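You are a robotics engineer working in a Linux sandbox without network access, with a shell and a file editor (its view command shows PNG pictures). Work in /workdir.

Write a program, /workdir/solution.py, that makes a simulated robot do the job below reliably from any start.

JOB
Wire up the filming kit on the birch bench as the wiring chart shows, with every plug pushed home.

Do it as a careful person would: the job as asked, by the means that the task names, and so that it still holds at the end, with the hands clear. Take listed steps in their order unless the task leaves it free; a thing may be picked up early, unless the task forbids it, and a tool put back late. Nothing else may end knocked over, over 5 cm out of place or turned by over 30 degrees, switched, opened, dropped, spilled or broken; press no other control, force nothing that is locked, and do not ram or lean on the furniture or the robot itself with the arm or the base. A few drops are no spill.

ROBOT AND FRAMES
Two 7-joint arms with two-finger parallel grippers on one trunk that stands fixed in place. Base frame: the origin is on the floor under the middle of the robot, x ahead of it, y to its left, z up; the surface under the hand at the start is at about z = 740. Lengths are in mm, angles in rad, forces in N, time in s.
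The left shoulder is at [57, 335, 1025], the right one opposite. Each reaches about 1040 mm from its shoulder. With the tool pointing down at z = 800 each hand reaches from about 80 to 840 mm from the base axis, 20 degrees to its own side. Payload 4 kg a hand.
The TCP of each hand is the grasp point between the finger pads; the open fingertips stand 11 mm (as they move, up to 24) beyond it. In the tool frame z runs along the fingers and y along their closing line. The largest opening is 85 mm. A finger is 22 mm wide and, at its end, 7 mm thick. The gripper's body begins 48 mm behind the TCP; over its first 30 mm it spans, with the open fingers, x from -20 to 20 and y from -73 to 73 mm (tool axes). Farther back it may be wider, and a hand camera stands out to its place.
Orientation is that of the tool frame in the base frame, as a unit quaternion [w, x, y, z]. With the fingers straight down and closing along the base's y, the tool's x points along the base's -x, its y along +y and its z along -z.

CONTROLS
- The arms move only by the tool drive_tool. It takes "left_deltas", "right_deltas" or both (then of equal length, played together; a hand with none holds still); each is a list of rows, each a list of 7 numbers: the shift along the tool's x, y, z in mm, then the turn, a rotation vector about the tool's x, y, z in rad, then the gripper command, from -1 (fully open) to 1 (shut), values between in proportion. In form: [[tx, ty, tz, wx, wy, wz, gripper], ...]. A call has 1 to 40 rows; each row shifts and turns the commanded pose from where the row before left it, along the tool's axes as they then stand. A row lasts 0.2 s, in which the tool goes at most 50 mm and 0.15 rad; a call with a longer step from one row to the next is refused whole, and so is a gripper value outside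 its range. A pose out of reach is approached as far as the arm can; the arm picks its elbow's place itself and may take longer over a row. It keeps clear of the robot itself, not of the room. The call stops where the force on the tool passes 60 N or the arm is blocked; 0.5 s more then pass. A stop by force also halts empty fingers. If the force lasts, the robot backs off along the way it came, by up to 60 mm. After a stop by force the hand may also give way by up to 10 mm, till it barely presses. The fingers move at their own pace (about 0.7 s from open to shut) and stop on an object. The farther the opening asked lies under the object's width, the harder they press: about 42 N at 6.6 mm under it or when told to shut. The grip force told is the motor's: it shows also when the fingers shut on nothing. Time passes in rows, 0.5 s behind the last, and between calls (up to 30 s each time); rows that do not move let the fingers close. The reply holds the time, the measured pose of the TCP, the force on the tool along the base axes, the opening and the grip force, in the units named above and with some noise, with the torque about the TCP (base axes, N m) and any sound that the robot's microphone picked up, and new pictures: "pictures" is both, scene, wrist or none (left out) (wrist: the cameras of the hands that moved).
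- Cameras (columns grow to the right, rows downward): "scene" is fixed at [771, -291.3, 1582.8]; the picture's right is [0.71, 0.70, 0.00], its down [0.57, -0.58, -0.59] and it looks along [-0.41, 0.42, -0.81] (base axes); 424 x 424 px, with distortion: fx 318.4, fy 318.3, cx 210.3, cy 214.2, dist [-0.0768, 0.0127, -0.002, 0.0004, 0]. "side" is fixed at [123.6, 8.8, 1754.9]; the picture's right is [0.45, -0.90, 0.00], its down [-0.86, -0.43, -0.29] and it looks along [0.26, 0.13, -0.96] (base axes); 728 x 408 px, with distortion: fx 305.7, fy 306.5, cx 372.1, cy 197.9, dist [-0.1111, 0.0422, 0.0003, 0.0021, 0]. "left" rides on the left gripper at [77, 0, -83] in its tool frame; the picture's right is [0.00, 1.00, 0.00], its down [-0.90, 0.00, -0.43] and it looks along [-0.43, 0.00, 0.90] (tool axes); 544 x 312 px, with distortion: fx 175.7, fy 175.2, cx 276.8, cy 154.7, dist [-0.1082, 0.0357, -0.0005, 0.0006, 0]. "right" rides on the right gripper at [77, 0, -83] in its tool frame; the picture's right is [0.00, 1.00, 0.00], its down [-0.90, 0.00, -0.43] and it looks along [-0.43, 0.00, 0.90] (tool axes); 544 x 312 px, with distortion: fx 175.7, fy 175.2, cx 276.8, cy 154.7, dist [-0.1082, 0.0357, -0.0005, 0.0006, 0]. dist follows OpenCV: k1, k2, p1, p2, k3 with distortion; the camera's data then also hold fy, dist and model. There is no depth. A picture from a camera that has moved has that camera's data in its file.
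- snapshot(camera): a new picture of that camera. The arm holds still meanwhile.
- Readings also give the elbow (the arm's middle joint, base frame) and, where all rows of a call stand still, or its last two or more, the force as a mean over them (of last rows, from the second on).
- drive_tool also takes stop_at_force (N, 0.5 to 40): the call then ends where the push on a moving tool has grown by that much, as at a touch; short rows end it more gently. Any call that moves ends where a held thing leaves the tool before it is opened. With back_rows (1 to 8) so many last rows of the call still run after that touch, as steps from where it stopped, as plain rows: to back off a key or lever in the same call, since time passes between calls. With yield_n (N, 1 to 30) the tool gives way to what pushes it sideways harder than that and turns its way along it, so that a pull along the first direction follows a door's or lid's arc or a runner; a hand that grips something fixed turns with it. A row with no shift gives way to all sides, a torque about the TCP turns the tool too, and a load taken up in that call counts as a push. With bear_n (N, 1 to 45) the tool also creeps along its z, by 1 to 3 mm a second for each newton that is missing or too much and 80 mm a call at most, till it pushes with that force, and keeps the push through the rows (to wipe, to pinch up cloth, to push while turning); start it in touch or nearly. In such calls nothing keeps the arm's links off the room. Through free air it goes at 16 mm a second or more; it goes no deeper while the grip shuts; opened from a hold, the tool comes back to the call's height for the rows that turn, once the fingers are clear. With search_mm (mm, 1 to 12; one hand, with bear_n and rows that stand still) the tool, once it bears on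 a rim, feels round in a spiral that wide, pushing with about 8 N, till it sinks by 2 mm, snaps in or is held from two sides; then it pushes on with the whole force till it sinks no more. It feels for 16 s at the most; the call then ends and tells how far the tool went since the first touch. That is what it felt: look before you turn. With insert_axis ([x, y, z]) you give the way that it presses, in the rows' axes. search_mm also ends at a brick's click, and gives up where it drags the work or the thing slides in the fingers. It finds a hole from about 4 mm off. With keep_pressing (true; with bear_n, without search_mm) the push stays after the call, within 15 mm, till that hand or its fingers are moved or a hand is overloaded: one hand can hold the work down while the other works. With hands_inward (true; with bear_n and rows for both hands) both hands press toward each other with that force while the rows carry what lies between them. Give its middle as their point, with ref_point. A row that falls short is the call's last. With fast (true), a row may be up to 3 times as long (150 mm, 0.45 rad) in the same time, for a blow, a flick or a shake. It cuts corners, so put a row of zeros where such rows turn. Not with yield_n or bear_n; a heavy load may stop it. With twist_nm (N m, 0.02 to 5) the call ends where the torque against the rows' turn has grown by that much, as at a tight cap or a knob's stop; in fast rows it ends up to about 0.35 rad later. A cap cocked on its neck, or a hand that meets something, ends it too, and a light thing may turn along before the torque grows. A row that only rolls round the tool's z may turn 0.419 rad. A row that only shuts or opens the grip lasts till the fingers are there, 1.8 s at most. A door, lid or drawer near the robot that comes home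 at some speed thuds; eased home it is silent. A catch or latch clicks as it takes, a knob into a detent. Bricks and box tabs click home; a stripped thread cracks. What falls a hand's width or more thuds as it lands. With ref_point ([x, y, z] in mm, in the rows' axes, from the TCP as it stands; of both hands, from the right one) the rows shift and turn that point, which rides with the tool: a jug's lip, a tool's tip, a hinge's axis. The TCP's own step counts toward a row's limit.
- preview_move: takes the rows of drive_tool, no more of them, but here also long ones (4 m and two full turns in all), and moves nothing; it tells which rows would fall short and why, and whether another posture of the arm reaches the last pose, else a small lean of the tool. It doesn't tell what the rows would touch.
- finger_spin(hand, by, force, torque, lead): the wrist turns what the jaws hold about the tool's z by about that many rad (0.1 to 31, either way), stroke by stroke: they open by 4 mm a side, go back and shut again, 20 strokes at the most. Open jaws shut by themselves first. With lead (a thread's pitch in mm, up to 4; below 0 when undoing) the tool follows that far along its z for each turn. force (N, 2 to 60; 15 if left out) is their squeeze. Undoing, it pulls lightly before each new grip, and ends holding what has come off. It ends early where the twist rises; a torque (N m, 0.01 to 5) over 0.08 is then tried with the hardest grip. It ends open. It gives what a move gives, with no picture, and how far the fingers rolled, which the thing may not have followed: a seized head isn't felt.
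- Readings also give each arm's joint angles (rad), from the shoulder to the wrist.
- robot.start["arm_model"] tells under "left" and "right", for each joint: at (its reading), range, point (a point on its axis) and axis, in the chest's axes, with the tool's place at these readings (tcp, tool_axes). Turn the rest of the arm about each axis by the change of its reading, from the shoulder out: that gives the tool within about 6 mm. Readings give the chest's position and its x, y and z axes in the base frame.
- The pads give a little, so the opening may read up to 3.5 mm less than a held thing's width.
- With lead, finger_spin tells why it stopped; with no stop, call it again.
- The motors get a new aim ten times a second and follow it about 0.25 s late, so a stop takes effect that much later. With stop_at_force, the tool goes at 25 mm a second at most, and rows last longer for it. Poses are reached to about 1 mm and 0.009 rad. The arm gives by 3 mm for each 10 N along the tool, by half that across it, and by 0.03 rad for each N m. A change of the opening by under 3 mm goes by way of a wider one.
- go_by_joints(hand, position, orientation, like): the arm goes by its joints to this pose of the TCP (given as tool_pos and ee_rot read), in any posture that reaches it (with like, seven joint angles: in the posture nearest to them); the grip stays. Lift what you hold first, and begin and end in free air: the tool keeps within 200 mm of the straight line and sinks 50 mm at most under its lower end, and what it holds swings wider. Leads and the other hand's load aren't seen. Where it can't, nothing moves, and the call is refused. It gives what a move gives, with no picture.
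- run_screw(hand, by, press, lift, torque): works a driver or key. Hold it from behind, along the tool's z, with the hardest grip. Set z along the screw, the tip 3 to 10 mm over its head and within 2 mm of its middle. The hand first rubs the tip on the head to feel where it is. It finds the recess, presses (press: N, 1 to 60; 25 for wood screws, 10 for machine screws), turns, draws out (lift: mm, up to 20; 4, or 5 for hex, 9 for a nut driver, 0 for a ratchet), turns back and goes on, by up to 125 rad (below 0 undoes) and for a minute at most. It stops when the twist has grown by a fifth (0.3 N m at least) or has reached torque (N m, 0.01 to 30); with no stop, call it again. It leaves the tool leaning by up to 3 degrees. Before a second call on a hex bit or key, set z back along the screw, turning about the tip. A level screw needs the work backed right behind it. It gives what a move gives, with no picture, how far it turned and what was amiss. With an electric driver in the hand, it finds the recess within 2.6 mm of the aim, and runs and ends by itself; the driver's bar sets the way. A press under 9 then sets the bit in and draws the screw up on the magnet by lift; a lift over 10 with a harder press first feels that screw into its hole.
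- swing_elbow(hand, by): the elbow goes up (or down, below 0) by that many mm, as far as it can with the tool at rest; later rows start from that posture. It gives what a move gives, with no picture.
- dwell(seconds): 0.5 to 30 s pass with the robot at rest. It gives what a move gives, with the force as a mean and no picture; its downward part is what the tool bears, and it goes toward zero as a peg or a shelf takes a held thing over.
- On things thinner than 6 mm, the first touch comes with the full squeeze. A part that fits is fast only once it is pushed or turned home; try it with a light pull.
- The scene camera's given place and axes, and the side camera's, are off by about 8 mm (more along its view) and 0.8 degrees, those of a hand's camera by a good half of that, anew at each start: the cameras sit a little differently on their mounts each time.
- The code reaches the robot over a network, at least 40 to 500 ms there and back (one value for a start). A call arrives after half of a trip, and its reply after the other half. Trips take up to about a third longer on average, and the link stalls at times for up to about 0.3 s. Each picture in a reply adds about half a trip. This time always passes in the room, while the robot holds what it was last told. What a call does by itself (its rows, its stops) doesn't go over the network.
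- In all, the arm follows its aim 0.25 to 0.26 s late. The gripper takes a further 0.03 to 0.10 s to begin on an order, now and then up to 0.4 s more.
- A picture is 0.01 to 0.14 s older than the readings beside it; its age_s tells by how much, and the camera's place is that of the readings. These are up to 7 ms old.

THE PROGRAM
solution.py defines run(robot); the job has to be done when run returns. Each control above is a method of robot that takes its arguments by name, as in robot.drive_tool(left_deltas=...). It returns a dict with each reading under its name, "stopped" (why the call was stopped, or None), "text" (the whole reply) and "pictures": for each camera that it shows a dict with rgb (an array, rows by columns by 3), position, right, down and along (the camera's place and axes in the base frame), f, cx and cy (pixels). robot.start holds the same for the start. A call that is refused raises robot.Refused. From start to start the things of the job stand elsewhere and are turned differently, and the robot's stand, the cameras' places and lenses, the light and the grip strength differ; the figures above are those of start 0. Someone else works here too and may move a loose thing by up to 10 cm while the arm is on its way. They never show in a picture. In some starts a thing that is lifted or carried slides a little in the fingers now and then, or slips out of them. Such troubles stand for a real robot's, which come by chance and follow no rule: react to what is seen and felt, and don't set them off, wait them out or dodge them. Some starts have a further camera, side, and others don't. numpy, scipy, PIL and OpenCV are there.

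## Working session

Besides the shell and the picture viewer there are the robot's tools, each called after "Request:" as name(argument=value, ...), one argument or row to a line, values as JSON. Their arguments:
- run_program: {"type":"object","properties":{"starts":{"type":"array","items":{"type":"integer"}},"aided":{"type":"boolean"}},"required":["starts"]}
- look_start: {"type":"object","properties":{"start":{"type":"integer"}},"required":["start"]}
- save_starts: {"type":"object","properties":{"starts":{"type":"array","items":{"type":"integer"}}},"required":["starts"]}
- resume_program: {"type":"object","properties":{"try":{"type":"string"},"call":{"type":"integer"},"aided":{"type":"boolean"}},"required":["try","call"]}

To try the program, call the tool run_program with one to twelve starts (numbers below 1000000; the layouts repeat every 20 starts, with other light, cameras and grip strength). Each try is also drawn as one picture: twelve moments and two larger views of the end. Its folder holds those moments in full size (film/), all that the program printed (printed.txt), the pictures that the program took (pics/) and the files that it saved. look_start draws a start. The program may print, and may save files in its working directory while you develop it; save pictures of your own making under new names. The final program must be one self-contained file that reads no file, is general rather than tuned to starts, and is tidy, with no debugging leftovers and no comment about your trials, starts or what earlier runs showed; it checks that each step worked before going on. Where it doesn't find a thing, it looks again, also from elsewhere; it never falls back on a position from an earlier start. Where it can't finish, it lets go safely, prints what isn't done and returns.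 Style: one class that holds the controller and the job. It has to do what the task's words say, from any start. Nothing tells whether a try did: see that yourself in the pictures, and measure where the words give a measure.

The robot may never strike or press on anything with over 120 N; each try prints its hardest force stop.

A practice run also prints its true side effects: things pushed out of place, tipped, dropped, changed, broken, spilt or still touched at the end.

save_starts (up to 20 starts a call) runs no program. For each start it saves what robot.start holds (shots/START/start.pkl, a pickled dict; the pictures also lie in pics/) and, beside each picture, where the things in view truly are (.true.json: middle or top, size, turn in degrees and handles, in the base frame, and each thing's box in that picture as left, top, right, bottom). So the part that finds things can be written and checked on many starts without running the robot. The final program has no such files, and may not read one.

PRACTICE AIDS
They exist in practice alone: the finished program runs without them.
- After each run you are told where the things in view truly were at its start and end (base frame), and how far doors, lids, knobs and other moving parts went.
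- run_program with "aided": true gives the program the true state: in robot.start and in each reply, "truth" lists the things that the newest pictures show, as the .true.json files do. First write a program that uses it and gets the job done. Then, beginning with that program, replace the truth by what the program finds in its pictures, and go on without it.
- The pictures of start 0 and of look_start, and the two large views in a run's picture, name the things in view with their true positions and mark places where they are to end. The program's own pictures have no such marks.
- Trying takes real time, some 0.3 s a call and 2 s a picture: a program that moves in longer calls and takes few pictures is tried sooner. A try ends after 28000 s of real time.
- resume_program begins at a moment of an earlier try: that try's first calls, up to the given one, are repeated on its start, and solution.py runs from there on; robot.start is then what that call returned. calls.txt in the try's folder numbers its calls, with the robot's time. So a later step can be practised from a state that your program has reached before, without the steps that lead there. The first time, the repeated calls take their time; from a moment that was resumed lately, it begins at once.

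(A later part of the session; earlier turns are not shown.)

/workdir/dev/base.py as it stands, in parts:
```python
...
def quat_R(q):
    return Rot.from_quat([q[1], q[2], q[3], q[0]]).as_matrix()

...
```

View /workdir/v/a.png

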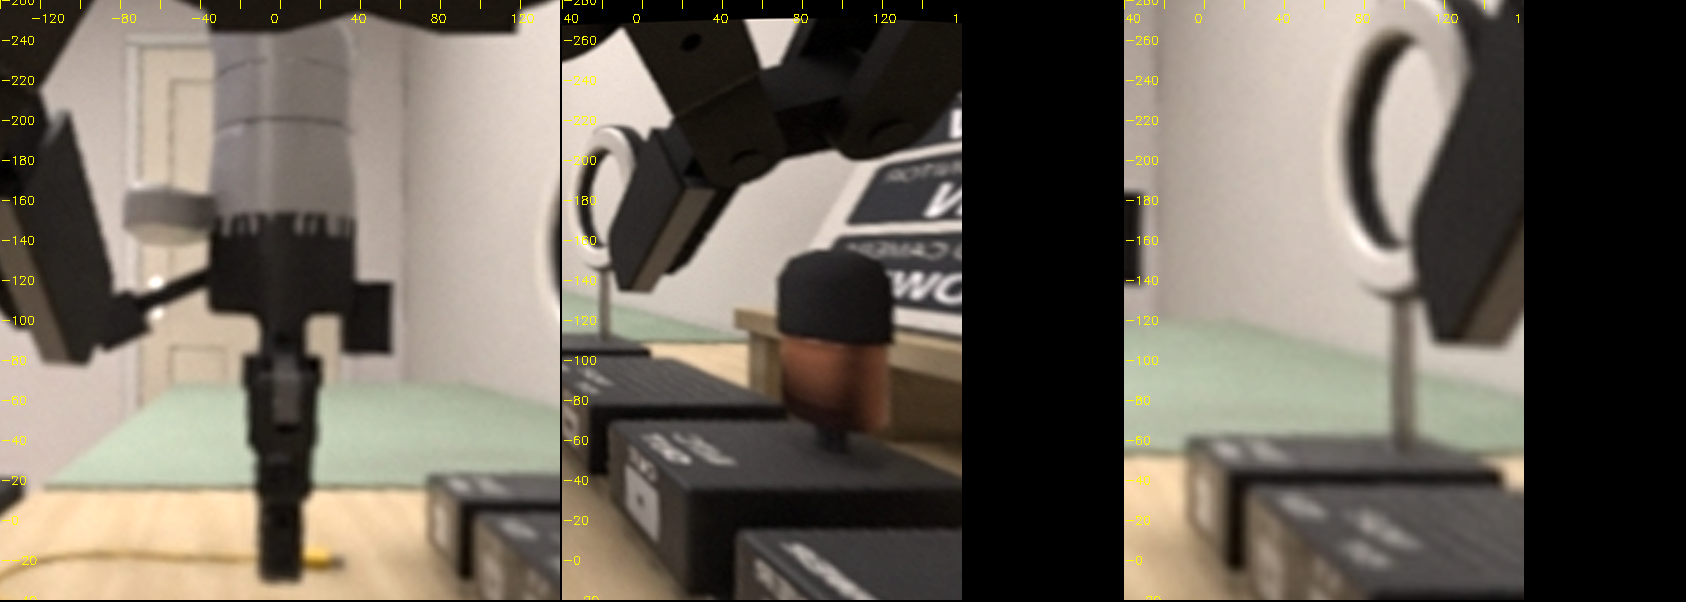

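```bash
cd /workdir; cat > dev/kin.py <<'EOF'
import numpy as np, pickle, cv2
from scipy.spatial.transform import Rotation as Rot
def rod(v): return cv2.Rodrigues(np.asarray(v,float))[0]
def rv(R): return cv2.Rodrigues(R)[0].ravel()
def fk(m,q,chest=np.array([0,0,1024.8])):
    R=np.eye(3); t=chest.copy(); P=[];A=[]
    for p,a,d in zip(m['point'],m['axis'],q-m['at']):
        P.append(R@p+t); A.append(R@a)
        R=R@rod(a*d); t=P[-1]-R@p
    return R@m['tcp']+t, R@m['tool_axes'].T, np.array(P), np.array(A)
def ik(m,q,p,R,n=30):
    q=q.copy()
    for i in range(n):
        t,Rt,P,A=fk(m,q)
        e=np.r_[(p-t)/300,rv(R@Rt.T)]
        if np.abs(e).max()<1e-3: return q,True
        J=np.r_[np.cross(A,t-P).T/300,A.T]
        dq=J.T@np.linalg.solve(J@J.T+1e-3*np.eye(6),e)
        q+=dq*min(1,0.4/np.abs(dq).max())
    return q,False
def load(i):
    s=pickle.load(open(f'shots/{i}/start.pkl','rb'))
    return {h:{k:np.array(v,float) for k,v in s['arm_model'][h].items()} for h in ['left','right']}
EOF
python3 -c "
import sys; sys.path.insert(0,'dev')
from kin import *
from base import tool_R
np.set_printoptions(precision=2,suppress=True,linewidth=200)
M=load(0)
L=pickle.load(open('runs/006_start0/log.pkl','rb'))
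for l in L[3:12:3]:
    s=l['state']; t,R,P,A=fk(M['left'],np.array(s['left_joint angles'])); print(t-s['left_tool_pos'],P[3]-s['left_elbow'])
# compare pseudo-inverse with built-in, from start through views
L=pickle.load(open('runs/003_start0/log.pkl','rb'))
from base import quat_R
for i in [0,1,2,3,4,5,6,8,9,10,11,12,13,14]:
    h=L[i]['cam']; a,b=L[i]['state'],L[i+1]['state']
    q=np.array(a[h+'_joint angles']); p0,p1=np.array(a[h+'_tool_pos']),np.array(b[h+'_tool_pos']); R0,R1=quat_R(a[h+'_ee_rot']),quat_R(b[h+'_ee_rot'])
    for u in np.linspace(0,1,20): q,ok=ik(M[h],q,p0+u*(p1-p0),rod(u*rv(R1@R0.T))@R0)
    print(h,q,np.array(b[h+'_joint angles']))
"
```

```text
[-0.08  0.19 -0.26] [-0.02 -0.79 -0.81]
[ 0.07 -0.16 -0.01] [ 1.49 -0.37  0.65]
[ 0.05 -0.43 -0.11] [-1.46 -0.09 -0.48]
right [0.73 0.57 0.09 2.16 0.76 0.02 2.21] [0.73 0.57 0.09 2.16 0.79 0.02 2.19]
right [1.15 0.7  0.39 1.89 0.28 0.51 1.54] [1.16 0.71 0.41 1.89 0.26 0.51 1.56]
right [ 0.73  0.85 -0.11  1.45  0.12  0.86  2.26] [ 0.73  0.85 -0.11  1.44  0.12  0.86  2.26]
right [1.38 0.82 0.44 1.75 0.43 0.39 1.66] [1.37 0.82 0.43 1.75 0.46 0.4  1.63]
right [ 0.83  0.91 -0.25  1.27  0.31  0.9   2.57] [ 0.84  0.91 -0.25  1.27  0.3   0.9   2.58]
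right [0.87 0.7  0.1  1.72 0.05 0.71 1.71] [0.87 0.7  0.1  1.72 0.06 0.7  1.7 ]
right [0.66 0.62 0.05 2.03 0.37 0.31 2.18] [0.64 0.62 0.03 2.03 0.4  0.31 2.16]
left [ 0.09  0.59 -0.5   2.29  1.47  0.6   0.79] [ 0.36  0.54 -0.13  2.3   1.39  0.4   0.85]
left [-0.46  0.56 -0.48  2.39  2.8   0.1   0.93] [-0.48  0.56 -0.5   2.39  2.7   0.1   1.03]
left [ 0.5   0.64  0.46  2.04  2.63 -0.58  0.32] [ 0.52  0.64  0.49  2.04  2.6  -0.58  0.35]
left [0.76 0.59 0.1  2.4  2.33 0.4  0.14] [0.76 0.59 0.1  2.4  2.33 0.4  0.14]
left [ 0.86  0.64  0.89  2.19  2.31 -0.59  0.02] [ 0.87  0.65  0.91  2.19  2.29 -0.6   0.04]
left [ 0.7   0.55  0.51  2.16  2.5  -0.49  0.91] [ 0.7   0.55  0.51  2.16  2.5  -0.48  0.9 ]
left [ 0.22  0.55  0.3   2.27  2.07 -0.18  1.06] [ 0.22  0.55  0.3   2.28  2.07 -0.18  1.06]
```

```bash
cd /workdir; cat > dev/core1.py <<'EOF'
from types import SimpleNamespace
import cv2, pickle, time
import numpy as np
from scipy.optimize import least_squares
from scipy.spatial.transform import Rotation

HANDS = ("left", "right")
UP = np.array([0.0, 0.0, 1.0])
SOCKETS = {
    "light 12 V": (0.0, 6.8, 6.8), "hub 12 V": (102.1, 6.8, 6.8), "hub 5 V": (158.2, 13.5, 6.0),
    "mic OUT": (250.2, 4.8, 4.8), "camera POWER": (337.4, 13.5, 6.0), "camera MIC": (379.3, 4.8, 4.8),
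    "camera PHONES": (421.3, 4.8, 4.8), "camera VIDEO": (463.4, 15.4, 5.8),
    "monitor IN": (558.7, 15.4, 5.8), "monitor OUT": (602.6, 15.4, 5.8)}
PLATE = (28.0, 24.0)
SOCKET_HEIGHT = 30.0
CAMERA_AT = np.array([77.0, 0.0, -83.0])

def rotation(vector):
    return cv2.Rodrigues(np.asarray(vector, float))[0]
def rotvec(matrix):
    return Rotation.from_matrix(matrix).as_rotvec()
def tool_axes(yaw, lean):
    return rotation([0, 0, yaw]) @ rotation([0, -lean, 0]) @ np.diag([-1.0, 1.0, -1.0])

def project(view, points):
    q = (np.asarray(points, float) - view.place) @ view.axes
    depth = np.maximum(q[..., 2], 1.0)
    x, y = q[..., 0] / depth, q[..., 1] / depth
    k1, k2, p1, p2, k3 = view.dist
    r2 = np.minimum(x * x + y * y, 9.0)
    gain = 1 + r2 * (k1 + r2 * (k2 + r2 * k3))
    u = x * gain + 2 * p1 * x * y + p2 * (r2 + 2 * x * x)
    v = y * gain + p1 * (r2 + 2 * y * y) + 2 * p2 * x * y
    return np.stack([u, v], -1) * view.focal + view.centre

def sample(image, pixels, border=0.0):
    pixels = np.clip(pixels, -1e4, 1e4).astype(np.float32)
    return cv2.remap(image, pixels[..., 0], pixels[..., 1], cv2.INTER_LINEAR, borderValue=border)

def plate_picture(across, up, socket):
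    _, wide, high = SOCKETS[socket]
    step = abs(up[1, 0] - up[0, 0])
    inside = lambda margin: np.clip(margin / step + 0.5, 0, 1)
    plate = inside(PLATE[0] / 2 - abs(across)) * inside(PLATE[1] / 2 - abs(up))
    if wide == high:
        return plate - inside(wide / 2 - np.hypot(across, up))
    return plate - inside(wide / 2 - abs(across)) * inside(high / 2 - abs(up))

class Wiring:
    def __init__(self, robot):
        self.robot = robot
        self.state = robot.start
        self.grip = {hand: -1.0 for hand in HANDS}
        self.mount = {hand: np.zeros(6) for hand in HANDS}
        self.rail = None
        self.log = []

    def pose(self, hand):
        w, x, y, z = self.state[hand + "_ee_rot"]
        return np.array(self.state[hand + "_tool_pos"], float), Rotation.from_quat([x, y, z, w]).as_matrix()

    def rows(self, hand, path, step):
        place, axes = self.pose(hand)
        rows = []
        for goal, goal_axes in path:
            turn = rotvec(axes.T @ goal_axes)
            count = max(1, int(np.ceil(max(np.linalg.norm(goal - place) / step, np.linalg.norm(turn) / 0.145))))
            for _ in range(count):
                rows.append([*(axes.T @ (goal - place) / count).tolist(), *(turn / count).tolist(), self.grip[hand]])
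                axes = axes @ rotation(turn / count)
            place = goal
        return rows

    def drive(self, paths, step=48.0, **options):
        rows = {hand: self.rows(hand, path, step) for hand, path in paths.items()}
        count = max(map(len, rows.values()))
        for hand in rows:
            rows[hand] += [[0.0] * 6 + [self.grip[hand]]] * (count - len(rows[hand]))
        for first in range(0, count, 40):
            self.state = self.robot.drive_tool(**{h + "_deltas": r[first:first + 40] for h, r in rows.items()}, **options)
            if self.state["stopped"]:
                return False
        return True

    def look(self, hand, tag=''):
        reply = self.robot.snapshot(camera=hand)
        picture = reply["pictures"][hand]
        self.log.append(dict(hand=hand, tag=tag, picture=picture, truth=reply.get('truth'), state={k: v for k, v in self.state.items() if k not in ('pictures', 'text', 'truth')}))
        return self.view(hand, picture)

    def view(self, hand, picture):
        u, _, vt = np.linalg.svd(np.array([picture["right"], picture["down"], picture["along"]], float).T)
        rgb = np.asarray(picture["rgb"], np.float32)
        view = SimpleNamespace(hand=hand, rgb=rgb, grey=rgb.mean(2), told=(np.array(picture["position"], float), u @ vt),
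                               focal=np.array([picture["f"], picture.get("fy", picture["f"])]),
                               centre=np.array([picture["cx"], picture["cy"]]), dist=picture.get("dist", [0] * 5))
        self.correct(view, self.mount[hand])
        return view

    @staticmethod
    def correct(view, mount):
        place, axes = view.told
        view.place, view.axes = place + axes @ mount[:3], axes @ rotation(mount[3:] / 100)

    def at(self, along, before=0.0, height=0.0, rail=None):
        x, y, z, yaw = self.rail if rail is None else rail
        c, s = np.cos(yaw), np.sin(yaw)
        return np.stack(np.broadcast_arrays(x - before * c - along * s, y - before * s + along * c, z + height), -1)

    def find_rail(self, view, bench=740.0):
        step = 3.0
        up, along = np.mgrid[18:-18.1:-step, -30:635:step]
        pattern = sum(plate_picture(along - SOCKETS[name][0], up, name) for name in SOCKETS).astype(np.float32)
        pattern = cv2.GaussianBlur(pattern, (0, 0), 0.7)
        up, along = np.mgrid[18:-18.1:-step, -800:800:step]
        image = np.log(view.grey + 10)
        image -= cv2.GaussianBlur(image, (0, 0), 12)
        best = (-1.0, None)
        for yaw in np.radians(np.arange(-12, 12.1, 1.0)):
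            for x in np.arange(400, 900, 5.0):
                guess = (x, 0.0, bench, yaw)
                strip = sample(image, project(view, self.at(along, 0.0, SOCKET_HEIGHT + up, guess)))
                scores = cv2.matchTemplate(strip, pattern, cv2.TM_CCOEFF_NORMED)[0]
                k = int(np.argmax(scores))
                if scores[k] > best[0]:
                    best = (float(scores[k]), np.r_[self.at(along[0, k] + 30, rail=guess), yaw])
        return best

    def measure_plate(self, view, socket, reach):
        step = 0.5
        centre = self.at(SOCKETS[socket][0], 0.0, SOCKET_HEIGHT)
        u, v = project(view, centre)
        if not (15 < u < view.grey.shape[1] - 15 and 10 < v < view.grey.shape[0] - 10):
            return None
        up, along = np.mgrid[14:-14.1:-step, -17:17.1:step]
        blur = 0.8 * np.linalg.norm(centre - view.place) / view.focal[0] / step
        pattern = cv2.GaussianBlur(plate_picture(along, up, socket).astype(np.float32), (0, 0), blur)
        up, along = np.mgrid[14 + reach:-14.1 - reach:-step, -17 - reach:17.1 + reach:step]
        patch = sample(view.grey, project(view, self.at(SOCKETS[socket][0] + along, 0.0, SOCKET_HEIGHT + up)))
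        scores = cv2.matchTemplate(patch, pattern, cv2.TM_CCOEFF_NORMED)
        _, score, _, (i, j) = cv2.minMaxLoc(scores)
        if score < 0.88 or not (0 < i < len(scores) - 1 and 0 < j < len(scores) - 1):
            return None
        peak = lambda a, b, c: 0.5 * (a - c) / (a - 2 * b + c - 1e-9)
        along = (i + peak(*scores[j, i - 1:i + 2])) * step - reach
        up = reach - (j + peak(*scores[j - 1:j + 2, i])) * step
        return project(view, self.at(SOCKETS[socket][0] + along, 0.0, SOCKET_HEIGHT + up))

    def calibrate(self, views, reaches=(14, 6, 3)):
        for reach in reaches:
            seen = []
            for view in views:
                found = {name: self.measure_plate(view, name, reach) for name in SOCKETS}
                found = {name: pixel for name, pixel in found.items() if pixel is not None}
                if found:
                    seen.append((view, np.array([SOCKETS[name][0] for name in found]), np.array(list(found.values()))))
            if not seen:
                return None

            def misses(x):
                self.rail = x[:4] * [1, 1, 1, 0.01]
                self.mount = {"left": x[4:10], "right": x[10:16]}
                for view in views:
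                    self.correct(view, self.mount[view.hand])
                pixels = [(project(view, self.at(along, 0.0, SOCKET_HEIGHT)) - found).ravel() for view, along, found in seen]
                prior = np.r_[(x[2] - 740) / 2, x[4:] / np.tile([4, 4, 4, 0.6, 0.6, 0.6], 2)] * 0.2
                return np.concatenate(pixels + [prior])
            start = np.r_[self.rail * [1, 1, 1, 100], self.mount["left"], self.mount["right"]]
            fit = least_squares(misses, start, loss="soft_l1", f_scale=0.4)
            self.seen = seen; self.fit = fit
            misses(fit.x)
        return {hand: sum(len(along) for view, along, _ in seen if view.hand == hand) for hand in HANDS}, float(np.median(abs(fit.fun[:-13])))

    def eye_pose(self, along, before, height, yaw=0.0, lean=0.0):
        axes = tool_axes(self.rail[3] + yaw, lean)
        return self.at(along, before, height) - axes @ CAMERA_AT, axes
EOF
cat > dev/e6.py <<'EOF'
def run(robot):
    w = Wiring(robot)
    try:
        w.drive({h: [(np.array([450., y, 950]), tool_axes(0, 0.4))] for h, y in [('left', 200), ('right', -200)]})
        views = [w.look(h, 'first') for h in HANDS]
        t = time.time(); score, w.rail = w.find_rail(views[1]); print(score, w.rail, time.time() - t)
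        print(w.calibrate(views), w.rail)
        for (al, ar), d, z, yaw, lean in [((480, 120), 150, 130, -0.2, 0.3), ((440, 140), 130, 150, 0.6, 0.0), ((560, 40), 200, 290, 0, 0), ((400, 150), 200, 250, 0.3, 0)]:
            w.drive({'left': [w.eye_pose(al, d, z, yaw, lean)], 'right': [w.eye_pose(ar, d, z, -yaw, lean)]})
            print(w.state['clock'], w.state['stopped'], [(w.state[h + '_elbow'], w.state[h + '_joint angles']) for h in HANDS])
            views += [w.look(h, 'cal') for h in HANDS]
        t = time.time(); print(w.calibrate(views), w.rail, w.mount, time.time() - t)
    finally:
        pickle.dump(w.log, open('log.pkl', 'wb'))
EOF
cat dev/core1.py dev/e6.py > solution.py; cat > dev/t1.py <<'EOF'
import sys; sys.path.insert(0,'dev')
from core1 import *
L=pickle.load(open('runs/003_start0/log.pkl','rb'))
w=Wiring(SimpleNamespace(start={}))
for i in [0,4,8,12]:
    t=time.time(); print(w.find_rail(w.view(L[i]['cam'],L[i]['pictures'][L[i]['cam']])),time.time()-t)
_,w.rail=w.find_rail(w.view('right',L[0]['pictures']['right']))
print(w.calibrate([w.view(l['cam'],l['pictures'][l['cam']]) for l in L[:16]]),w.rail,w.mount)
EOF
python3 dev/t1.py
```

```text
(0.3833799660205841, array([ 515., -179.,  740.,    0.])) 8.222351789474487
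(0.6030049920082092, array([ 520., -176.,  740.,    0.])) 8.401358842849731
(0.569212019443512, array([ 520., -176.,  740.,    0.])) 8.328598022460938
(0.606940746307373, array([ 520., -176.,  740.,    0.])) 7.650919437408447
({'left': 40, 'right': 31}, 0.1016478152033784) [ 5.15252239e+02 -1.74619589e+02  7.40200270e+02  3.85526550e-04] {'left': array([ 1.14985559, -4.01709853, -2.87096222, -0.0907977 ,  0.31672252,
        0.23871369]), 'right': array([-0.57559086,  0.61270426, -5.49790744,  0.69653799,  0.21248874,
       -0.15801048])}
```

Request:
run_program(
  starts=[1,2,3,4],
)

```text
start 1: the program ran to its end; ended at 21 s after 15 calls; force stops 0; side effects: none; picture: runs/007_start1/film.png
truly, at the start (base frame, mm): red lead middle [246.0, 267.0, 741.0]; red plug middle [373.0, 289.0, 746.0], turned -106.0 degrees; red plug middle [342.0, 181.0, 746.0], turned -106.0 degrees; white lead middle [421.0, 7.0, 744.0]; white plug middle [547.0, 21.0, 748.0], turned -110.0 degrees; white plug middle [509.0, -85.0, 746.0], turned -110.0 degrees; blue lead middle [307.0, -165.0, 743.0]; blue plug middle [414.0, -98.0, 746.0], turned -84.0 degrees; blue plug middle [425.0, -210.0, 746.0], turned -84.0 degrees; yellow lead middle [396.0, -388.0, 742.0]; yellow plug middle [488.0, -300.0, 745.0], turned -73.0 degrees; yellow plug middle [521.0, -407.0, 745.0], turned -73.0 degrees; wiring chart middle [841.0, 6.0, 978.0], turned -91.0 degrees
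truly, at the end (base frame, mm): red lead middle [246.0, 267.0, 741.0]; red plug middle [373.0, 289.0, 746.0], turned -106.0 degrees; red plug middle [342.0, 181.0, 746.0], turned -106.0 degrees; white lead middle [421.0, 7.0, 744.0]; white plug middle [547.0, 21.0, 748.0], turned -110.0 degrees; white plug middle [509.0, -85.0, 746.0], turned -110.0 degrees; blue lead middle [307.0, -165.0, 743.0]; blue plug middle [414.0, -98.0, 746.0], turned -84.0 degrees; blue plug middle [425.0, -210.0, 746.0], turned -84.0 degrees; yellow lead middle [396.0, -388.0, 742.0]; yellow plug middle [488.0, -300.0, 745.0], turned -73.0 degrees; yellow plug middle [521.0, -407.0, 745.0], turned -73.0 degrees; wiring chart middle [841.0, 6.0, 978.0], turned -91.0 degrees
0.6842149496078491 [ 560. -323.  740.    0.] 11.985355854034424
({'left': 9, 'right': 9}, 0.043116810781469894) [ 5.60025453e+02 -3.24471851e+02  7.40328991e+02 -4.38465031e-03]
11.1 None [([335.8, 346.4, 1341.6], [-0.035, 0.723, -0.717, 1.974, 1.161, 0.583, 1.866]), ([328.7, -387.2, 1344.9], [-0.187, 0.717, -0.768, 2.044, 1.241, 0.553, 1.876])]
13.8 None [([360.1, 359.2, 1317.6], [-0.073, 0.805, -0.716, 1.738, 0.674, 0.853, 1.588]), ([342.0, -411.9, 1325.3], [-0.26, 0.789, -0.77, 1.817, 0.723, 0.841, 1.662])]
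16.8 None [([242.5, 449.8, 1387.6], [-0.527, 0.559, -1.141, 1.813, 0.559, 1.14, 2.347]), ([225.7, -476.7, 1382.1], [-0.691, 0.572, -1.216, 1.845, 0.593, 1.15, 2.407])]
19.7 None [([301.5, 339.1, 1369.3], [-0.01, 0.625, -0.878, 1.723, 0.55, 1.056, 1.792]), ([274.3, -418.9, 1377.5], [-0.351, 0.595, -1.025, 1.864, 0.597, 1.021, 1.913])]
({'left': 35, 'right': 32}, 0.10025915178971445) [ 5.64895557e+02 -3.25351959e+02  7.40555866e+02  6.36511083e-04] {'left': array([-2.16112708, -2.86520232,  1.00673447, -0.7746643 , -0.30169647,
       -0.59276055]), 'right': array([-1.9968741 ,  2.57549497,  5.23470058, -0.2236273 ,  0.11646973,
       -0.79023787])} 1.0512464046478271

start 2: the program ran to its end; ended at 21 s after 15 calls; force stops 0; side effects: none; picture: runs/007_start2/film.png
truly, at the start (base frame, mm): red lead middle [489.0, 268.0, 743.0]; red plug middle [615.0, 297.0, 746.0], turned -103.0 degrees; red plug middle [590.0, 188.0, 746.0], turned -103.0 degrees; white lead middle [443.0, 128.0, 743.0]; white plug middle [567.0, 104.0, 746.0], turned -127.0 degrees; white plug middle [500.0, 14.0, 746.0], turned -127.0 degrees; blue lead middle [471.0, -82.0, 743.0]; blue plug middle [593.0, -47.0, 746.0], turned -100.0 degrees; blue plug middle [573.0, -157.0, 746.0], turned -100.0 degrees; yellow lead middle [444.0, -242.0, 742.0]; yellow plug middle [570.0, -230.0, 745.0], turned -111.0 degrees; yellow plug middle [531.0, -335.0, 745.0], turned -111.0 degrees
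truly, at the end (base frame, mm): red lead middle [489.0, 268.0, 743.0]; red plug middle [615.0, 297.0, 746.0], turned -103.0 degrees; red plug middle [590.0, 188.0, 746.0], turned -103.0 degrees; white lead middle [443.0, 128.0, 743.0]; white plug middle [567.0, 104.0, 746.0], turned -127.0 degrees; white plug middle [500.0, 14.0, 746.0], turned -127.0 degrees; blue lead middle [471.0, -82.0, 743.0]; blue plug middle [593.0, -47.0, 746.0], turned -100.0 degrees; blue plug middle [573.0, -157.0, 746.0], turned -100.0 degrees; yellow lead middle [444.0, -242.0, 742.0]; yellow plug middle [570.0, -230.0, 745.0], turned -111.0 degrees; yellow plug middle [531.0, -335.0, 745.0], turned -111.0 degrees; wiring chart middle [934.0, 20.0, 978.0], turned -90.0 degrees
0.7040457129478455 [ 670. -320.  740.    0.] 10.679951190948486
({'left': 10, 'right': 10}, 0.04037554549036315) [ 6.63279396e+02 -3.25271950e+02  7.40398958e+02 -4.92105821e-03]
12.1 None [([371.6, 345.5, 1305.3], [-0.026, 0.843, -0.656, 1.642, 0.944, 0.665, 2.236]), ([386.8, -439.5, 1264.4], [-0.305, 0.977, -1.007, 1.702, 1.251, 0.853, 2.112])]
14.8 None [([398.7, 335.5, 1276.2], [0.0, 0.934, -0.593, 1.353, 0.557, 1.025, 1.848]), ([400.0, -435.0, 1250.3], [-0.276, 1.019, -0.925, 1.422, 0.85, 1.127, 1.747])]
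17.5 None [([305.0, 419.8, 1355.8], [-0.316, 0.677, -0.878, 1.477, 0.532, 1.237, 2.52]), ([312.9, -497.6, 1317.0], [-0.555, 0.82, -1.236, 1.517, 0.789, 1.36, 2.393])]
19.9 None [([349.9, 321.5, 1328.8], [0.061, 0.775, -0.733, 1.372, 0.527, 1.201, 2.004]), ([352.6, -431.2, 1307.7], [-0.309, 0.848, -1.098, 1.517, 0.778, 1.267, 1.937])]
({'left': 35, 'right': 34}, 0.0752351711204966) [ 6.65196770e+02 -3.25544308e+02  7.40417407e+02  9.09862989e-04] {'left': array([-0.47364951,  0.80983993,  0.73441595,  0.47067422,  0.72205376,
       -0.10359353]), 'right': array([-3.84427835,  2.12612358,  0.12716349,  0.73183597, -0.19788858,
       -1.13686088])} 1.452622890472412

start 3: the program ran to its end; ended at 19 s after 15 calls; force stops 0; side effects: none; picture: runs/007_start3/film.png
truly, at the start (base frame, mm): red lead middle [388.0, 306.0, 740.0]; red plug middle [501.0, 368.0, 746.0], turned -87.0 degrees; red plug middle [507.0, 256.0, 746.0], turned -87.0 degrees; white lead middle [534.0, 69.0, 743.0]; white plug middle [646.0, 123.0, 746.0], turned -89.0 degrees; white plug middle [649.0, 11.0, 746.0], turned -89.0 degrees; blue lead middle [550.0, -17.0, 744.0]; blue plug middle [647.0, 65.0, 746.0], turned -76.0 degrees; blue plug middle [673.0, -44.0, 746.0], turned -77.0 degrees; yellow lead middle [554.0, -284.0, 742.0]; yellow plug middle [628.0, -182.0, 745.0], turned -62.0 degrees; yellow plug middle [681.0, -281.0, 745.0], turned -62.0 degrees
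truly, at the end (base frame, mm): red lead middle [388.0, 306.0, 740.0]; red plug middle [501.0, 368.0, 746.0], turned -87.0 degrees; red plug middle [507.0, 256.0, 746.0], turned -87.0 degrees; white lead middle [534.0, 69.0, 743.0]; white plug middle [646.0, 123.0, 746.0], turned -89.0 degrees; white plug middle [649.0, 11.0, 746.0], turned -89.0 degrees; blue lead middle [550.0, -17.0, 744.0]; blue plug middle [647.0, 65.0, 746.0], turned -76.0 degrees; blue plug middle [673.0, -44.0, 746.0], turned -77.0 degrees; yellow lead middle [554.0, -284.0, 742.0]; yellow plug middle [628.0, -182.0, 745.0], turned -62.0 degrees; yellow plug middle [681.0, -281.0, 745.0], turned -62.0 degrees; wiring chart middle [994.0, 125.0, 978.0], turned -90.0 degrees
0.7266238331794739 [ 7.23909339e+02 -2.23965884e+02  7.40000000e+02  1.74532925e-02] 12.229061603546143
({'left': 10, 'right': 10}, 0.037538741311962553) [ 7.18815495e+02 -2.24796552e+02  7.40098102e+02 -3.38244483e-05]
12.1 None [([371.4, 414.9, 1289.9], [-0.244, 0.895, -0.677, 1.538, 0.852, 0.682, 2.555]), ([407.6, -321.0, 1263.8], [0.049, 0.979, -0.726, 1.372, 0.958, 0.838, 2.281])]
14.1 None [([402.1, 386.2, 1261.0], [-0.141, 0.981, -0.56, 1.22, 0.525, 1.08, 2.084]), ([422.7, -316.9, 1231.7], [0.056, 1.066, -0.658, 1.066, 0.606, 1.192, 1.873])]
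16.5 None [([314.9, 454.2, 1339.2], [-0.421, 0.747, -0.799, 1.306, 0.532, 1.304, 2.759]), ([358.7, -388.0, 1316.3], [-0.162, 0.819, -0.899, 1.234, 0.627, 1.361, 2.449])]
18.6 None [([354.1, 373.1, 1323.4], [-0.119, 0.792, -0.693, 1.309, 0.499, 1.213, 2.25]), ([384.7, -317.8, 1293.6], [0.058, 0.888, -0.784, 1.162, 0.6, 1.314, 2.056])]
({'left': 36, 'right': 32}, 0.09781655270643341) [ 7.15852695e+02 -2.24969362e+02  7.38581267e+02  1.80286643e-03] {'left': array([-1.34052875, -3.20921319, -4.81423129,  0.23907998,  0.72364716,
        0.32544611]), 'right': array([-9.43034669e-01, -3.14059536e+00,  1.71317424e+00, -1.72189463e-01,
       -7.55274060e-02, -1.85398551e-03])} 1.2810344696044922

start 4: the program ran to its end; ended at 21 s after 15 calls; force stops 0; side effects: none; picture: runs/007_start4/film.png
truly, at the start (base frame, mm): red lead middle [361.0, 234.0, 743.0]; red plug middle [489.0, 239.0, 746.0], turned -113.0 degrees; red plug middle [445.0, 136.0, 746.0], turned -113.0 degrees; white lead middle [247.0, 77.0, 743.0]; white plug middle [370.0, 108.0, 746.0], turned -102.0 degrees; white plug middle [347.0, -1.0, 746.0], turned -102.0 degrees; blue lead middle [372.0, -23.0, 743.0]; blue plug middle [498.0, -19.0, 746.0], turned -115.0 degrees; blue plug middle [453.0, -120.0, 746.0], turned -114.0 degrees; yellow lead middle [273.0, -257.0, 742.0]; yellow plug middle [398.0, -234.0, 745.0], turned -106.0 degrees; yellow plug middle [367.0, -342.0, 745.0], turned -106.0 degrees; wiring chart middle [787.0, 27.0, 978.0], turned -88.0 degrees
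truly, at the end (base frame, mm): red lead middle [361.0, 234.0, 743.0]; red plug middle [489.0, 239.0, 746.0], turned -113.0 degrees; red plug middle [445.0, 136.0, 746.0], turned -113.0 degrees; white lead middle [247.0, 77.0, 743.0]; white plug middle [370.0, 108.0, 746.0], turned -102.0 degrees; white plug middle [347.0, -1.0, 746.0], turned -102.0 degrees; blue lead middle [372.0, -23.0, 743.0]; blue plug middle [498.0, -19.0, 746.0], turned -115.0 degrees; blue plug middle [453.0, -120.0, 746.0], turned -114.0 degrees; yellow lead middle [273.0, -257.0, 742.0]; yellow plug middle [398.0, -234.0, 745.0], turned -106.0 degrees; yellow plug middle [367.0, -342.0, 745.0], turned -106.0 degrees; wiring chart middle [787.0, 27.0, 978.0], turned -88.0 degrees
0.6879340410232544 [ 515. -329.  740.    0.] 11.664921045303345
({'left': 8, 'right': 8}, 0.07521966829345672) [ 5.15010392e+02 -3.27768313e+02  7.39856315e+02 -1.16621574e-04]
11.2 None [([291.6, 290.5, 1377.6], [0.187, 0.588, -0.457, 2.108, 1.066, 0.401, 1.819]), ([338.9, -440.8, 1319.7], [2.724, -0.812, 2.039, 2.227, 1.492, 0.757, 1.632])]
14.0 None [([323.6, 323.4, 1352.1], [0.045, 0.688, -0.55, 1.887, 0.531, 0.716, 1.641]), ([346.1, -460.9, 1305.0], [2.658, -0.862, 2.063, 2.012, 1.0, 0.922, 1.389])]
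16.8 None [([187.3, 406.8, 1419.5], [-0.494, 0.374, -1.007, 1.944, 0.37, 1.021, 2.464]), ([227.2, -542.3, 1347.3], [2.203, -0.717, 1.504, 2.033, 0.761, 1.269, 2.149])]
19.8 None [([265.4, 322.9, 1392.9], [0.061, 0.518, -0.805, 1.843, 0.45, 0.969, 1.777]), ([280.4, -454.0, 1359.8], [2.566, -0.66, 1.78, 2.04, 0.747, 1.079, 1.7])]
({'left': 33, 'right': 34}, 0.11860726165819813) [ 5.15780648e+02 -3.24746976e+02  7.39689033e+02  1.80892547e-03] {'left': array([ 3.97500201, -1.42141908,  2.12398924, -0.05218816, -0.17714454,
       -0.43833158]), 'right': array([ 0.60392285, -1.0238236 , -1.52427631, -0.84683858,  0.81424721,
        0.20323026])} 1.4810309410095215
```

```bash
cd /workdir; ls -lt --time-style=full-iso runs | head -6; for d in runs/*start[1234]; do grep -v "None \[" $d/printed.txt | cut -c1-250; done
```

```text
total 36
drwxr-xr-x 4 agent agent 4096 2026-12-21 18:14:32.649117106 +0000 007_start4
drwxr-xr-x 4 agent agent 4096 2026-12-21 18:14:32.305117094 +0000 007_start1
drwxr-xr-x 4 agent agent 4096 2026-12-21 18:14:29.617117001 +0000 007_start3
drwxr-xr-x 4 agent agent 4096 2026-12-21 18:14:28.825116974 +0000 007_start2
drwxr-xr-x 4 agent agent 4096 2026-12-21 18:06:43.937100952 +0000 006_start0
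0.6842149496078491 [ 560. -323.  740.    0.] 11.985355854034424
({'left': 9, 'right': 9}, 0.043116810781469894) [ 5.60025453e+02 -3.24471851e+02  7.40328991e+02 -4.38465031e-03]
({'left': 35, 'right': 32}, 0.10025915178971445) [ 5.64895557e+02 -3.25351959e+02  7.40555866e+02  6.36511083e-04] {'left': array([-2.16112708, -2.86520232,  1.00673447, -0.7746643 , -0.30169647,
       -0.59276055]), 'right': array([-1.9968741 ,  2.57549497,  5.23470058, -0.2236273 ,  0.11646973,
       -0.79023787])} 1.0512464046478271
0.7040457129478455 [ 670. -320.  740.    0.] 10.679951190948486
({'left': 10, 'right': 10}, 0.04037554549036315) [ 6.63279396e+02 -3.25271950e+02  7.40398958e+02 -4.92105821e-03]
({'left': 35, 'right': 34}, 0.0752351711204966) [ 6.65196770e+02 -3.25544308e+02  7.40417407e+02  9.09862989e-04] {'left': array([-0.47364951,  0.80983993,  0.73441595,  0.47067422,  0.72205376,
       -0.10359353]), 'right': array([-3.84427835,  2.12612358,  0.12716349,  0.73183597, -0.19788858,
       -1.13686088])} 1.452622890472412
0.7266238331794739 [ 7.23909339e+02 -2.23965884e+02  7.40000000e+02  1.74532925e-02] 12.229061603546143
({'left': 10, 'right': 10}, 0.037538741311962553) [ 7.18815495e+02 -2.24796552e+02  7.40098102e+02 -3.38244483e-05]
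({'left': 36, 'right': 32}, 0.09781655270643341) [ 7.15852695e+02 -2.24969362e+02  7.38581267e+02  1.80286643e-03] {'left': array([-1.34052875, -3.20921319, -4.81423129,  0.23907998,  0.72364716,
        0.32544611]), 'right': array([-9.43034669e-01, -3.14059536e+00,  1.71317424e+00, -1.72189463e-01,
       -7.55274060e-02, -1.85398551e-03])} 1.2810344696044922
0.6879340410232544 [ 515. -329.  740.    0.] 11.664921045303345
({'left': 8, 'right': 8}, 0.07521966829345672) [ 5.15010392e+02 -3.27768313e+02  7.39856315e+02 -1.16621574e-04]
({'left': 33, 'right': 34}, 0.11860726165819813) [ 5.15780648e+02 -3.24746976e+02  7.39689033e+02  1.80892547e-03] {'left': array([ 3.97500201, -1.42141908,  2.12398924, -0.05218816, -0.17714454,
       -0.43833158]), 'right': array([ 0.60392285, -1.0238236 , -1.52427631, -0.84683858,  0.81424721,
        0.20323026])} 1.4810309410095215
```

```bash
cd /workdir; ls; ls dev runs; cat dev/core1.py
```

```text
dev
pics
runs
shots
solution.py
start0
v
dev:
ba1.pkl
ba1.py
base.py
cam.py
core1.py
e1.py
e2.py
e3.py
e4.py
e5.py
e6.py
kin.py
mont.py
pl1.py
t1.py

runs:
002_start0
003_start0
004_start0
005_start0
006_start0
007_start1
007_start2
007_start3
007_start4
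from types import SimpleNamespace
import cv2, pickle, time
import numpy as np
from scipy.optimize import least_squares
from scipy.spatial.transform import Rotation

HANDS = ("left", "right")
UP = np.array([0.0, 0.0, 1.0])
SOCKETS = {
    "light 12 V": (0.0, 6.8, 6.8), "hub 12 V": (102.1, 6.8, 6.8), "hub 5 V": (158.2, 13.5, 6.0),
    "mic OUT": (250.2, 4.8, 4.8), "camera POWER": (337.4, 13.5, 6.0), "camera MIC": (379.3, 4.8, 4.8),
    "camera PHONES": (421.3, 4.8, 4.8), "camera VIDEO": (463.4, 15.4, 5.8),
    "monitor IN": (558.7, 15.4, 5.8), "monitor OUT": (602.6, 15.4, 5.8)}
PLATE = (28.0, 24.0)
SOCKET_HEIGHT = 30.0
CAMERA_AT = np.array([77.0, 0.0, -83.0])

def rotation(vector):
    return cv2.Rodrigues(np.asarray(vector, float))[0]
def rotvec(matrix):
    return Rotation.from_matrix(matrix).as_rotvec()
def tool_axes(yaw, lean):
    return rotation([0, 0, yaw]) @ rotation([0, -lean, 0]) @ np.diag([-1.0, 1.0, -1.0])

def project(view, points):
    q = (np.asarray(points, float) - view.place) @ view.axes
    depth = np.maximum(q[..., 2], 1.0)
    x, y = q[..., 0] / depth, q[..., 1] / depth
    k1, k2, p1, p2, k3 = view.dist
    r2 = np.minimum(x * x + y * y, 9.0)
    gain = 1 + r2 * (k1 + r2 * (k2 + r2 * k3))
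    u = x * gain + 2 * p1 * x * y + p2 * (r2 + 2 * x * x)
    v = y * gain + p1 * (r2 + 2 * y * y) + 2 * p2 * x * y
    return np.stack([u, v], -1) * view.focal + view.centre

def sample(image, pixels, border=0.0):
    pixels = np.clip(pixels, -1e4, 1e4).astype(np.float32)
    return cv2.remap(image, pixels[..., 0], pixels[..., 1], cv2.INTER_LINEAR, borderValue=border)

def plate_picture(across, up, socket):
    _, wide, high = SOCKETS[socket]
    step = abs(up[1, 0] - up[0, 0])
    inside = lambda margin: np.clip(margin / step + 0.5, 0, 1)
    plate = inside(PLATE[0] / 2 - abs(across)) * inside(PLATE[1] / 2 - abs(up))
    if wide == high:
        return plate - inside(wide / 2 - np.hypot(across, up))
    return plate - inside(wide / 2 - abs(across)) * inside(high / 2 - abs(up))

class Wiring:
    def __init__(self, robot):
        self.robot = robot
        self.state = robot.start
        self.grip = {hand: -1.0 for hand in HANDS}
        self.mount = {hand: np.zeros(6) for hand in HANDS}
        self.rail = None
        self.log = []

    def pose(self, hand):
        w, x, y, z = self.state[hand + "_ee_rot"]
        return np.array(self.state[hand + "_tool_pos"], float), Rotation.from_quat([x, y, z, w]).as_matrix()

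    def rows(self, hand, path, step):
        place, axes = self.pose(hand)
        rows = []
        for goal, goal_axes in path:
            turn = rotvec(axes.T @ goal_axes)
            count = max(1, int(np.ceil(max(np.linalg.norm(goal - place) / step, np.linalg.norm(turn) / 0.145))))
            for _ in range(count):
                rows.append([*(axes.T @ (goal - place) / count).tolist(), *(turn / count).tolist(), self.grip[hand]])
                axes = axes @ rotation(turn / count)
            place = goal
        return rows

    def drive(self, paths, step=48.0, **options):
        rows = {hand: self.rows(hand, path, step) for hand, path in paths.items()}
        count = max(map(len, rows.values()))
        for hand in rows:
            rows[hand] += [[0.0] * 6 + [self.grip[hand]]] * (count - len(rows[hand]))
        for first in range(0, count, 40):
            self.state = self.robot.drive_tool(**{h + "_deltas": r[first:first + 40] for h, r in rows.items()}, **options)
            if self.state["stopped"]:
                return False
        return True

    def look(self, hand, tag=''):
        reply = self.robot.snapshot(camera=hand)
        picture = reply["pictures"][hand]
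        self.log.append(dict(hand=hand, tag=tag, picture=picture, truth=reply.get('truth'), state={k: v for k, v in self.state.items() if k not in ('pictures', 'text', 'truth')}))
        return self.view(hand, picture)

    def view(self, hand, picture):
        u, _, vt = np.linalg.svd(np.array([picture["right"], picture["down"], picture["along"]], float).T)
        rgb = np.asarray(picture["rgb"], np.float32)
        view = SimpleNamespace(hand=hand, rgb=rgb, grey=rgb.mean(2), told=(np.array(picture["position"], float), u @ vt),
                               focal=np.array([picture["f"], picture.get("fy", picture["f"])]),
                               centre=np.array([picture["cx"], picture["cy"]]), dist=picture.get("dist", [0] * 5))
        self.correct(view, self.mount[hand])
        return view

    @staticmethod
    def correct(view, mount):
        place, axes = view.told
        view.place, view.axes = place + axes @ mount[:3], axes @ rotation(mount[3:] / 100)

    def at(self, along, before=0.0, height=0.0, rail=None):
        x, y, z, yaw = self.rail if rail is None else rail
        c, s = np.cos(yaw), np.sin(yaw)
        return np.stack(np.broadcast_arrays(x - before * c - along * s, y - before * s + along * c, z + height), -1)

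    def find_rail(self, view, bench=740.0):
        step = 3.0
        up, along = np.mgrid[18:-18.1:-step, -30:635:step]
        pattern = sum(plate_picture(along - SOCKETS[name][0], up, name) for name in SOCKETS).astype(np.float32)
        pattern = cv2.GaussianBlur(pattern, (0, 0), 0.7)
        up, along = np.mgrid[18:-18.1:-step, -800:800:step]
        image = np.log(view.grey + 10)
        image -= cv2.GaussianBlur(image, (0, 0), 12)
        best = (-1.0, None)
        for yaw in np.radians(np.arange(-12, 12.1, 1.0)):
            for x in np.arange(400, 900, 5.0):
                guess = (x, 0.0, bench, yaw)
                strip = sample(image, project(view, self.at(along, 0.0, SOCKET_HEIGHT + up, guess)))
                scores = cv2.matchTemplate(strip, pattern, cv2.TM_CCOEFF_NORMED)[0]
                k = int(np.argmax(scores))
                if scores[k] > best[0]:
                    best = (float(scores[k]), np.r_[self.at(along[0, k] + 30, rail=guess), yaw])
        return best

    def measure_plate(self, view, socket, reach):
        step = 0.5
        centre = self.at(SOCKETS[socket][0], 0.0, SOCKET_HEIGHT)
        u, v = project(view, centre)
        if not (15 < u < view.grey.shape[1] - 15 and 10 < v < view.grey.shape[0] - 10):
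            return None
        up, along = np.mgrid[14:-14.1:-step, -17:17.1:step]
        blur = 0.8 * np.linalg.norm(centre - view.place) / view.focal[0] / step
        pattern = cv2.GaussianBlur(plate_picture(along, up, socket).astype(np.float32), (0, 0), blur)
        up, along = np.mgrid[14 + reach:-14.1 - reach:-step, -17 - reach:17.1 + reach:step]
        patch = sample(view.grey, project(view, self.at(SOCKETS[socket][0] + along, 0.0, SOCKET_HEIGHT + up)))
        scores = cv2.matchTemplate(patch, pattern, cv2.TM_CCOEFF_NORMED)
        _, score, _, (i, j) = cv2.minMaxLoc(scores)
        if score < 0.88 or not (0 < i < len(scores) - 1 and 0 < j < len(scores) - 1):
            return None
        peak = lambda a, b, c: 0.5 * (a - c) / (a - 2 * b + c - 1e-9)
        along = (i + peak(*scores[j, i - 1:i + 2])) * step - reach
        up = reach - (j + peak(*scores[j - 1:j + 2, i])) * step
        return project(view, self.at(SOCKETS[socket][0] + along, 0.0, SOCKET_HEIGHT + up))

    def calibrate(self, views, reaches=(14, 6, 3)):
        for reach in reaches:
            seen = []
            for view in views:
                found = {name: self.measure_plate(view, name, reach) for name in SOCKETS}
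                found = {name: pixel for name, pixel in found.items() if pixel is not None}
                if found:
                    seen.append((view, np.array([SOCKETS[name][0] for name in found]), np.array(list(found.values()))))
            if not seen:
                return None

            def misses(x):
                self.rail = x[:4] * [1, 1, 1, 0.01]
                self.mount = {"left": x[4:10], "right": x[10:16]}
                for view in views:
                    self.correct(view, self.mount[view.hand])
                pixels = [(project(view, self.at(along, 0.0, SOCKET_HEIGHT)) - found).ravel() for view, along, found in seen]
                prior = np.r_[(x[2] - 740) / 2, x[4:] / np.tile([4, 4, 4, 0.6, 0.6, 0.6], 2)] * 0.2
                return np.concatenate(pixels + [prior])
            start = np.r_[self.rail * [1, 1, 1, 100], self.mount["left"], self.mount["right"]]
            fit = least_squares(misses, start, loss="soft_l1", f_scale=0.4)
            self.seen = seen; self.fit = fit
            misses(fit.x)
        return {hand: sum(len(along) for view, along, _ in seen if view.hand == hand) for hand in HANDS}, float(np.median(abs(fit.fun[:-13])))

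    def eye_pose(self, along, before, height, yaw=0.0, lean=0.0):
        axes = tool_axes(self.rail[3] + yaw, lean)
        return self.at(along, before, height) - axes @ CAMERA_AT, axes
```

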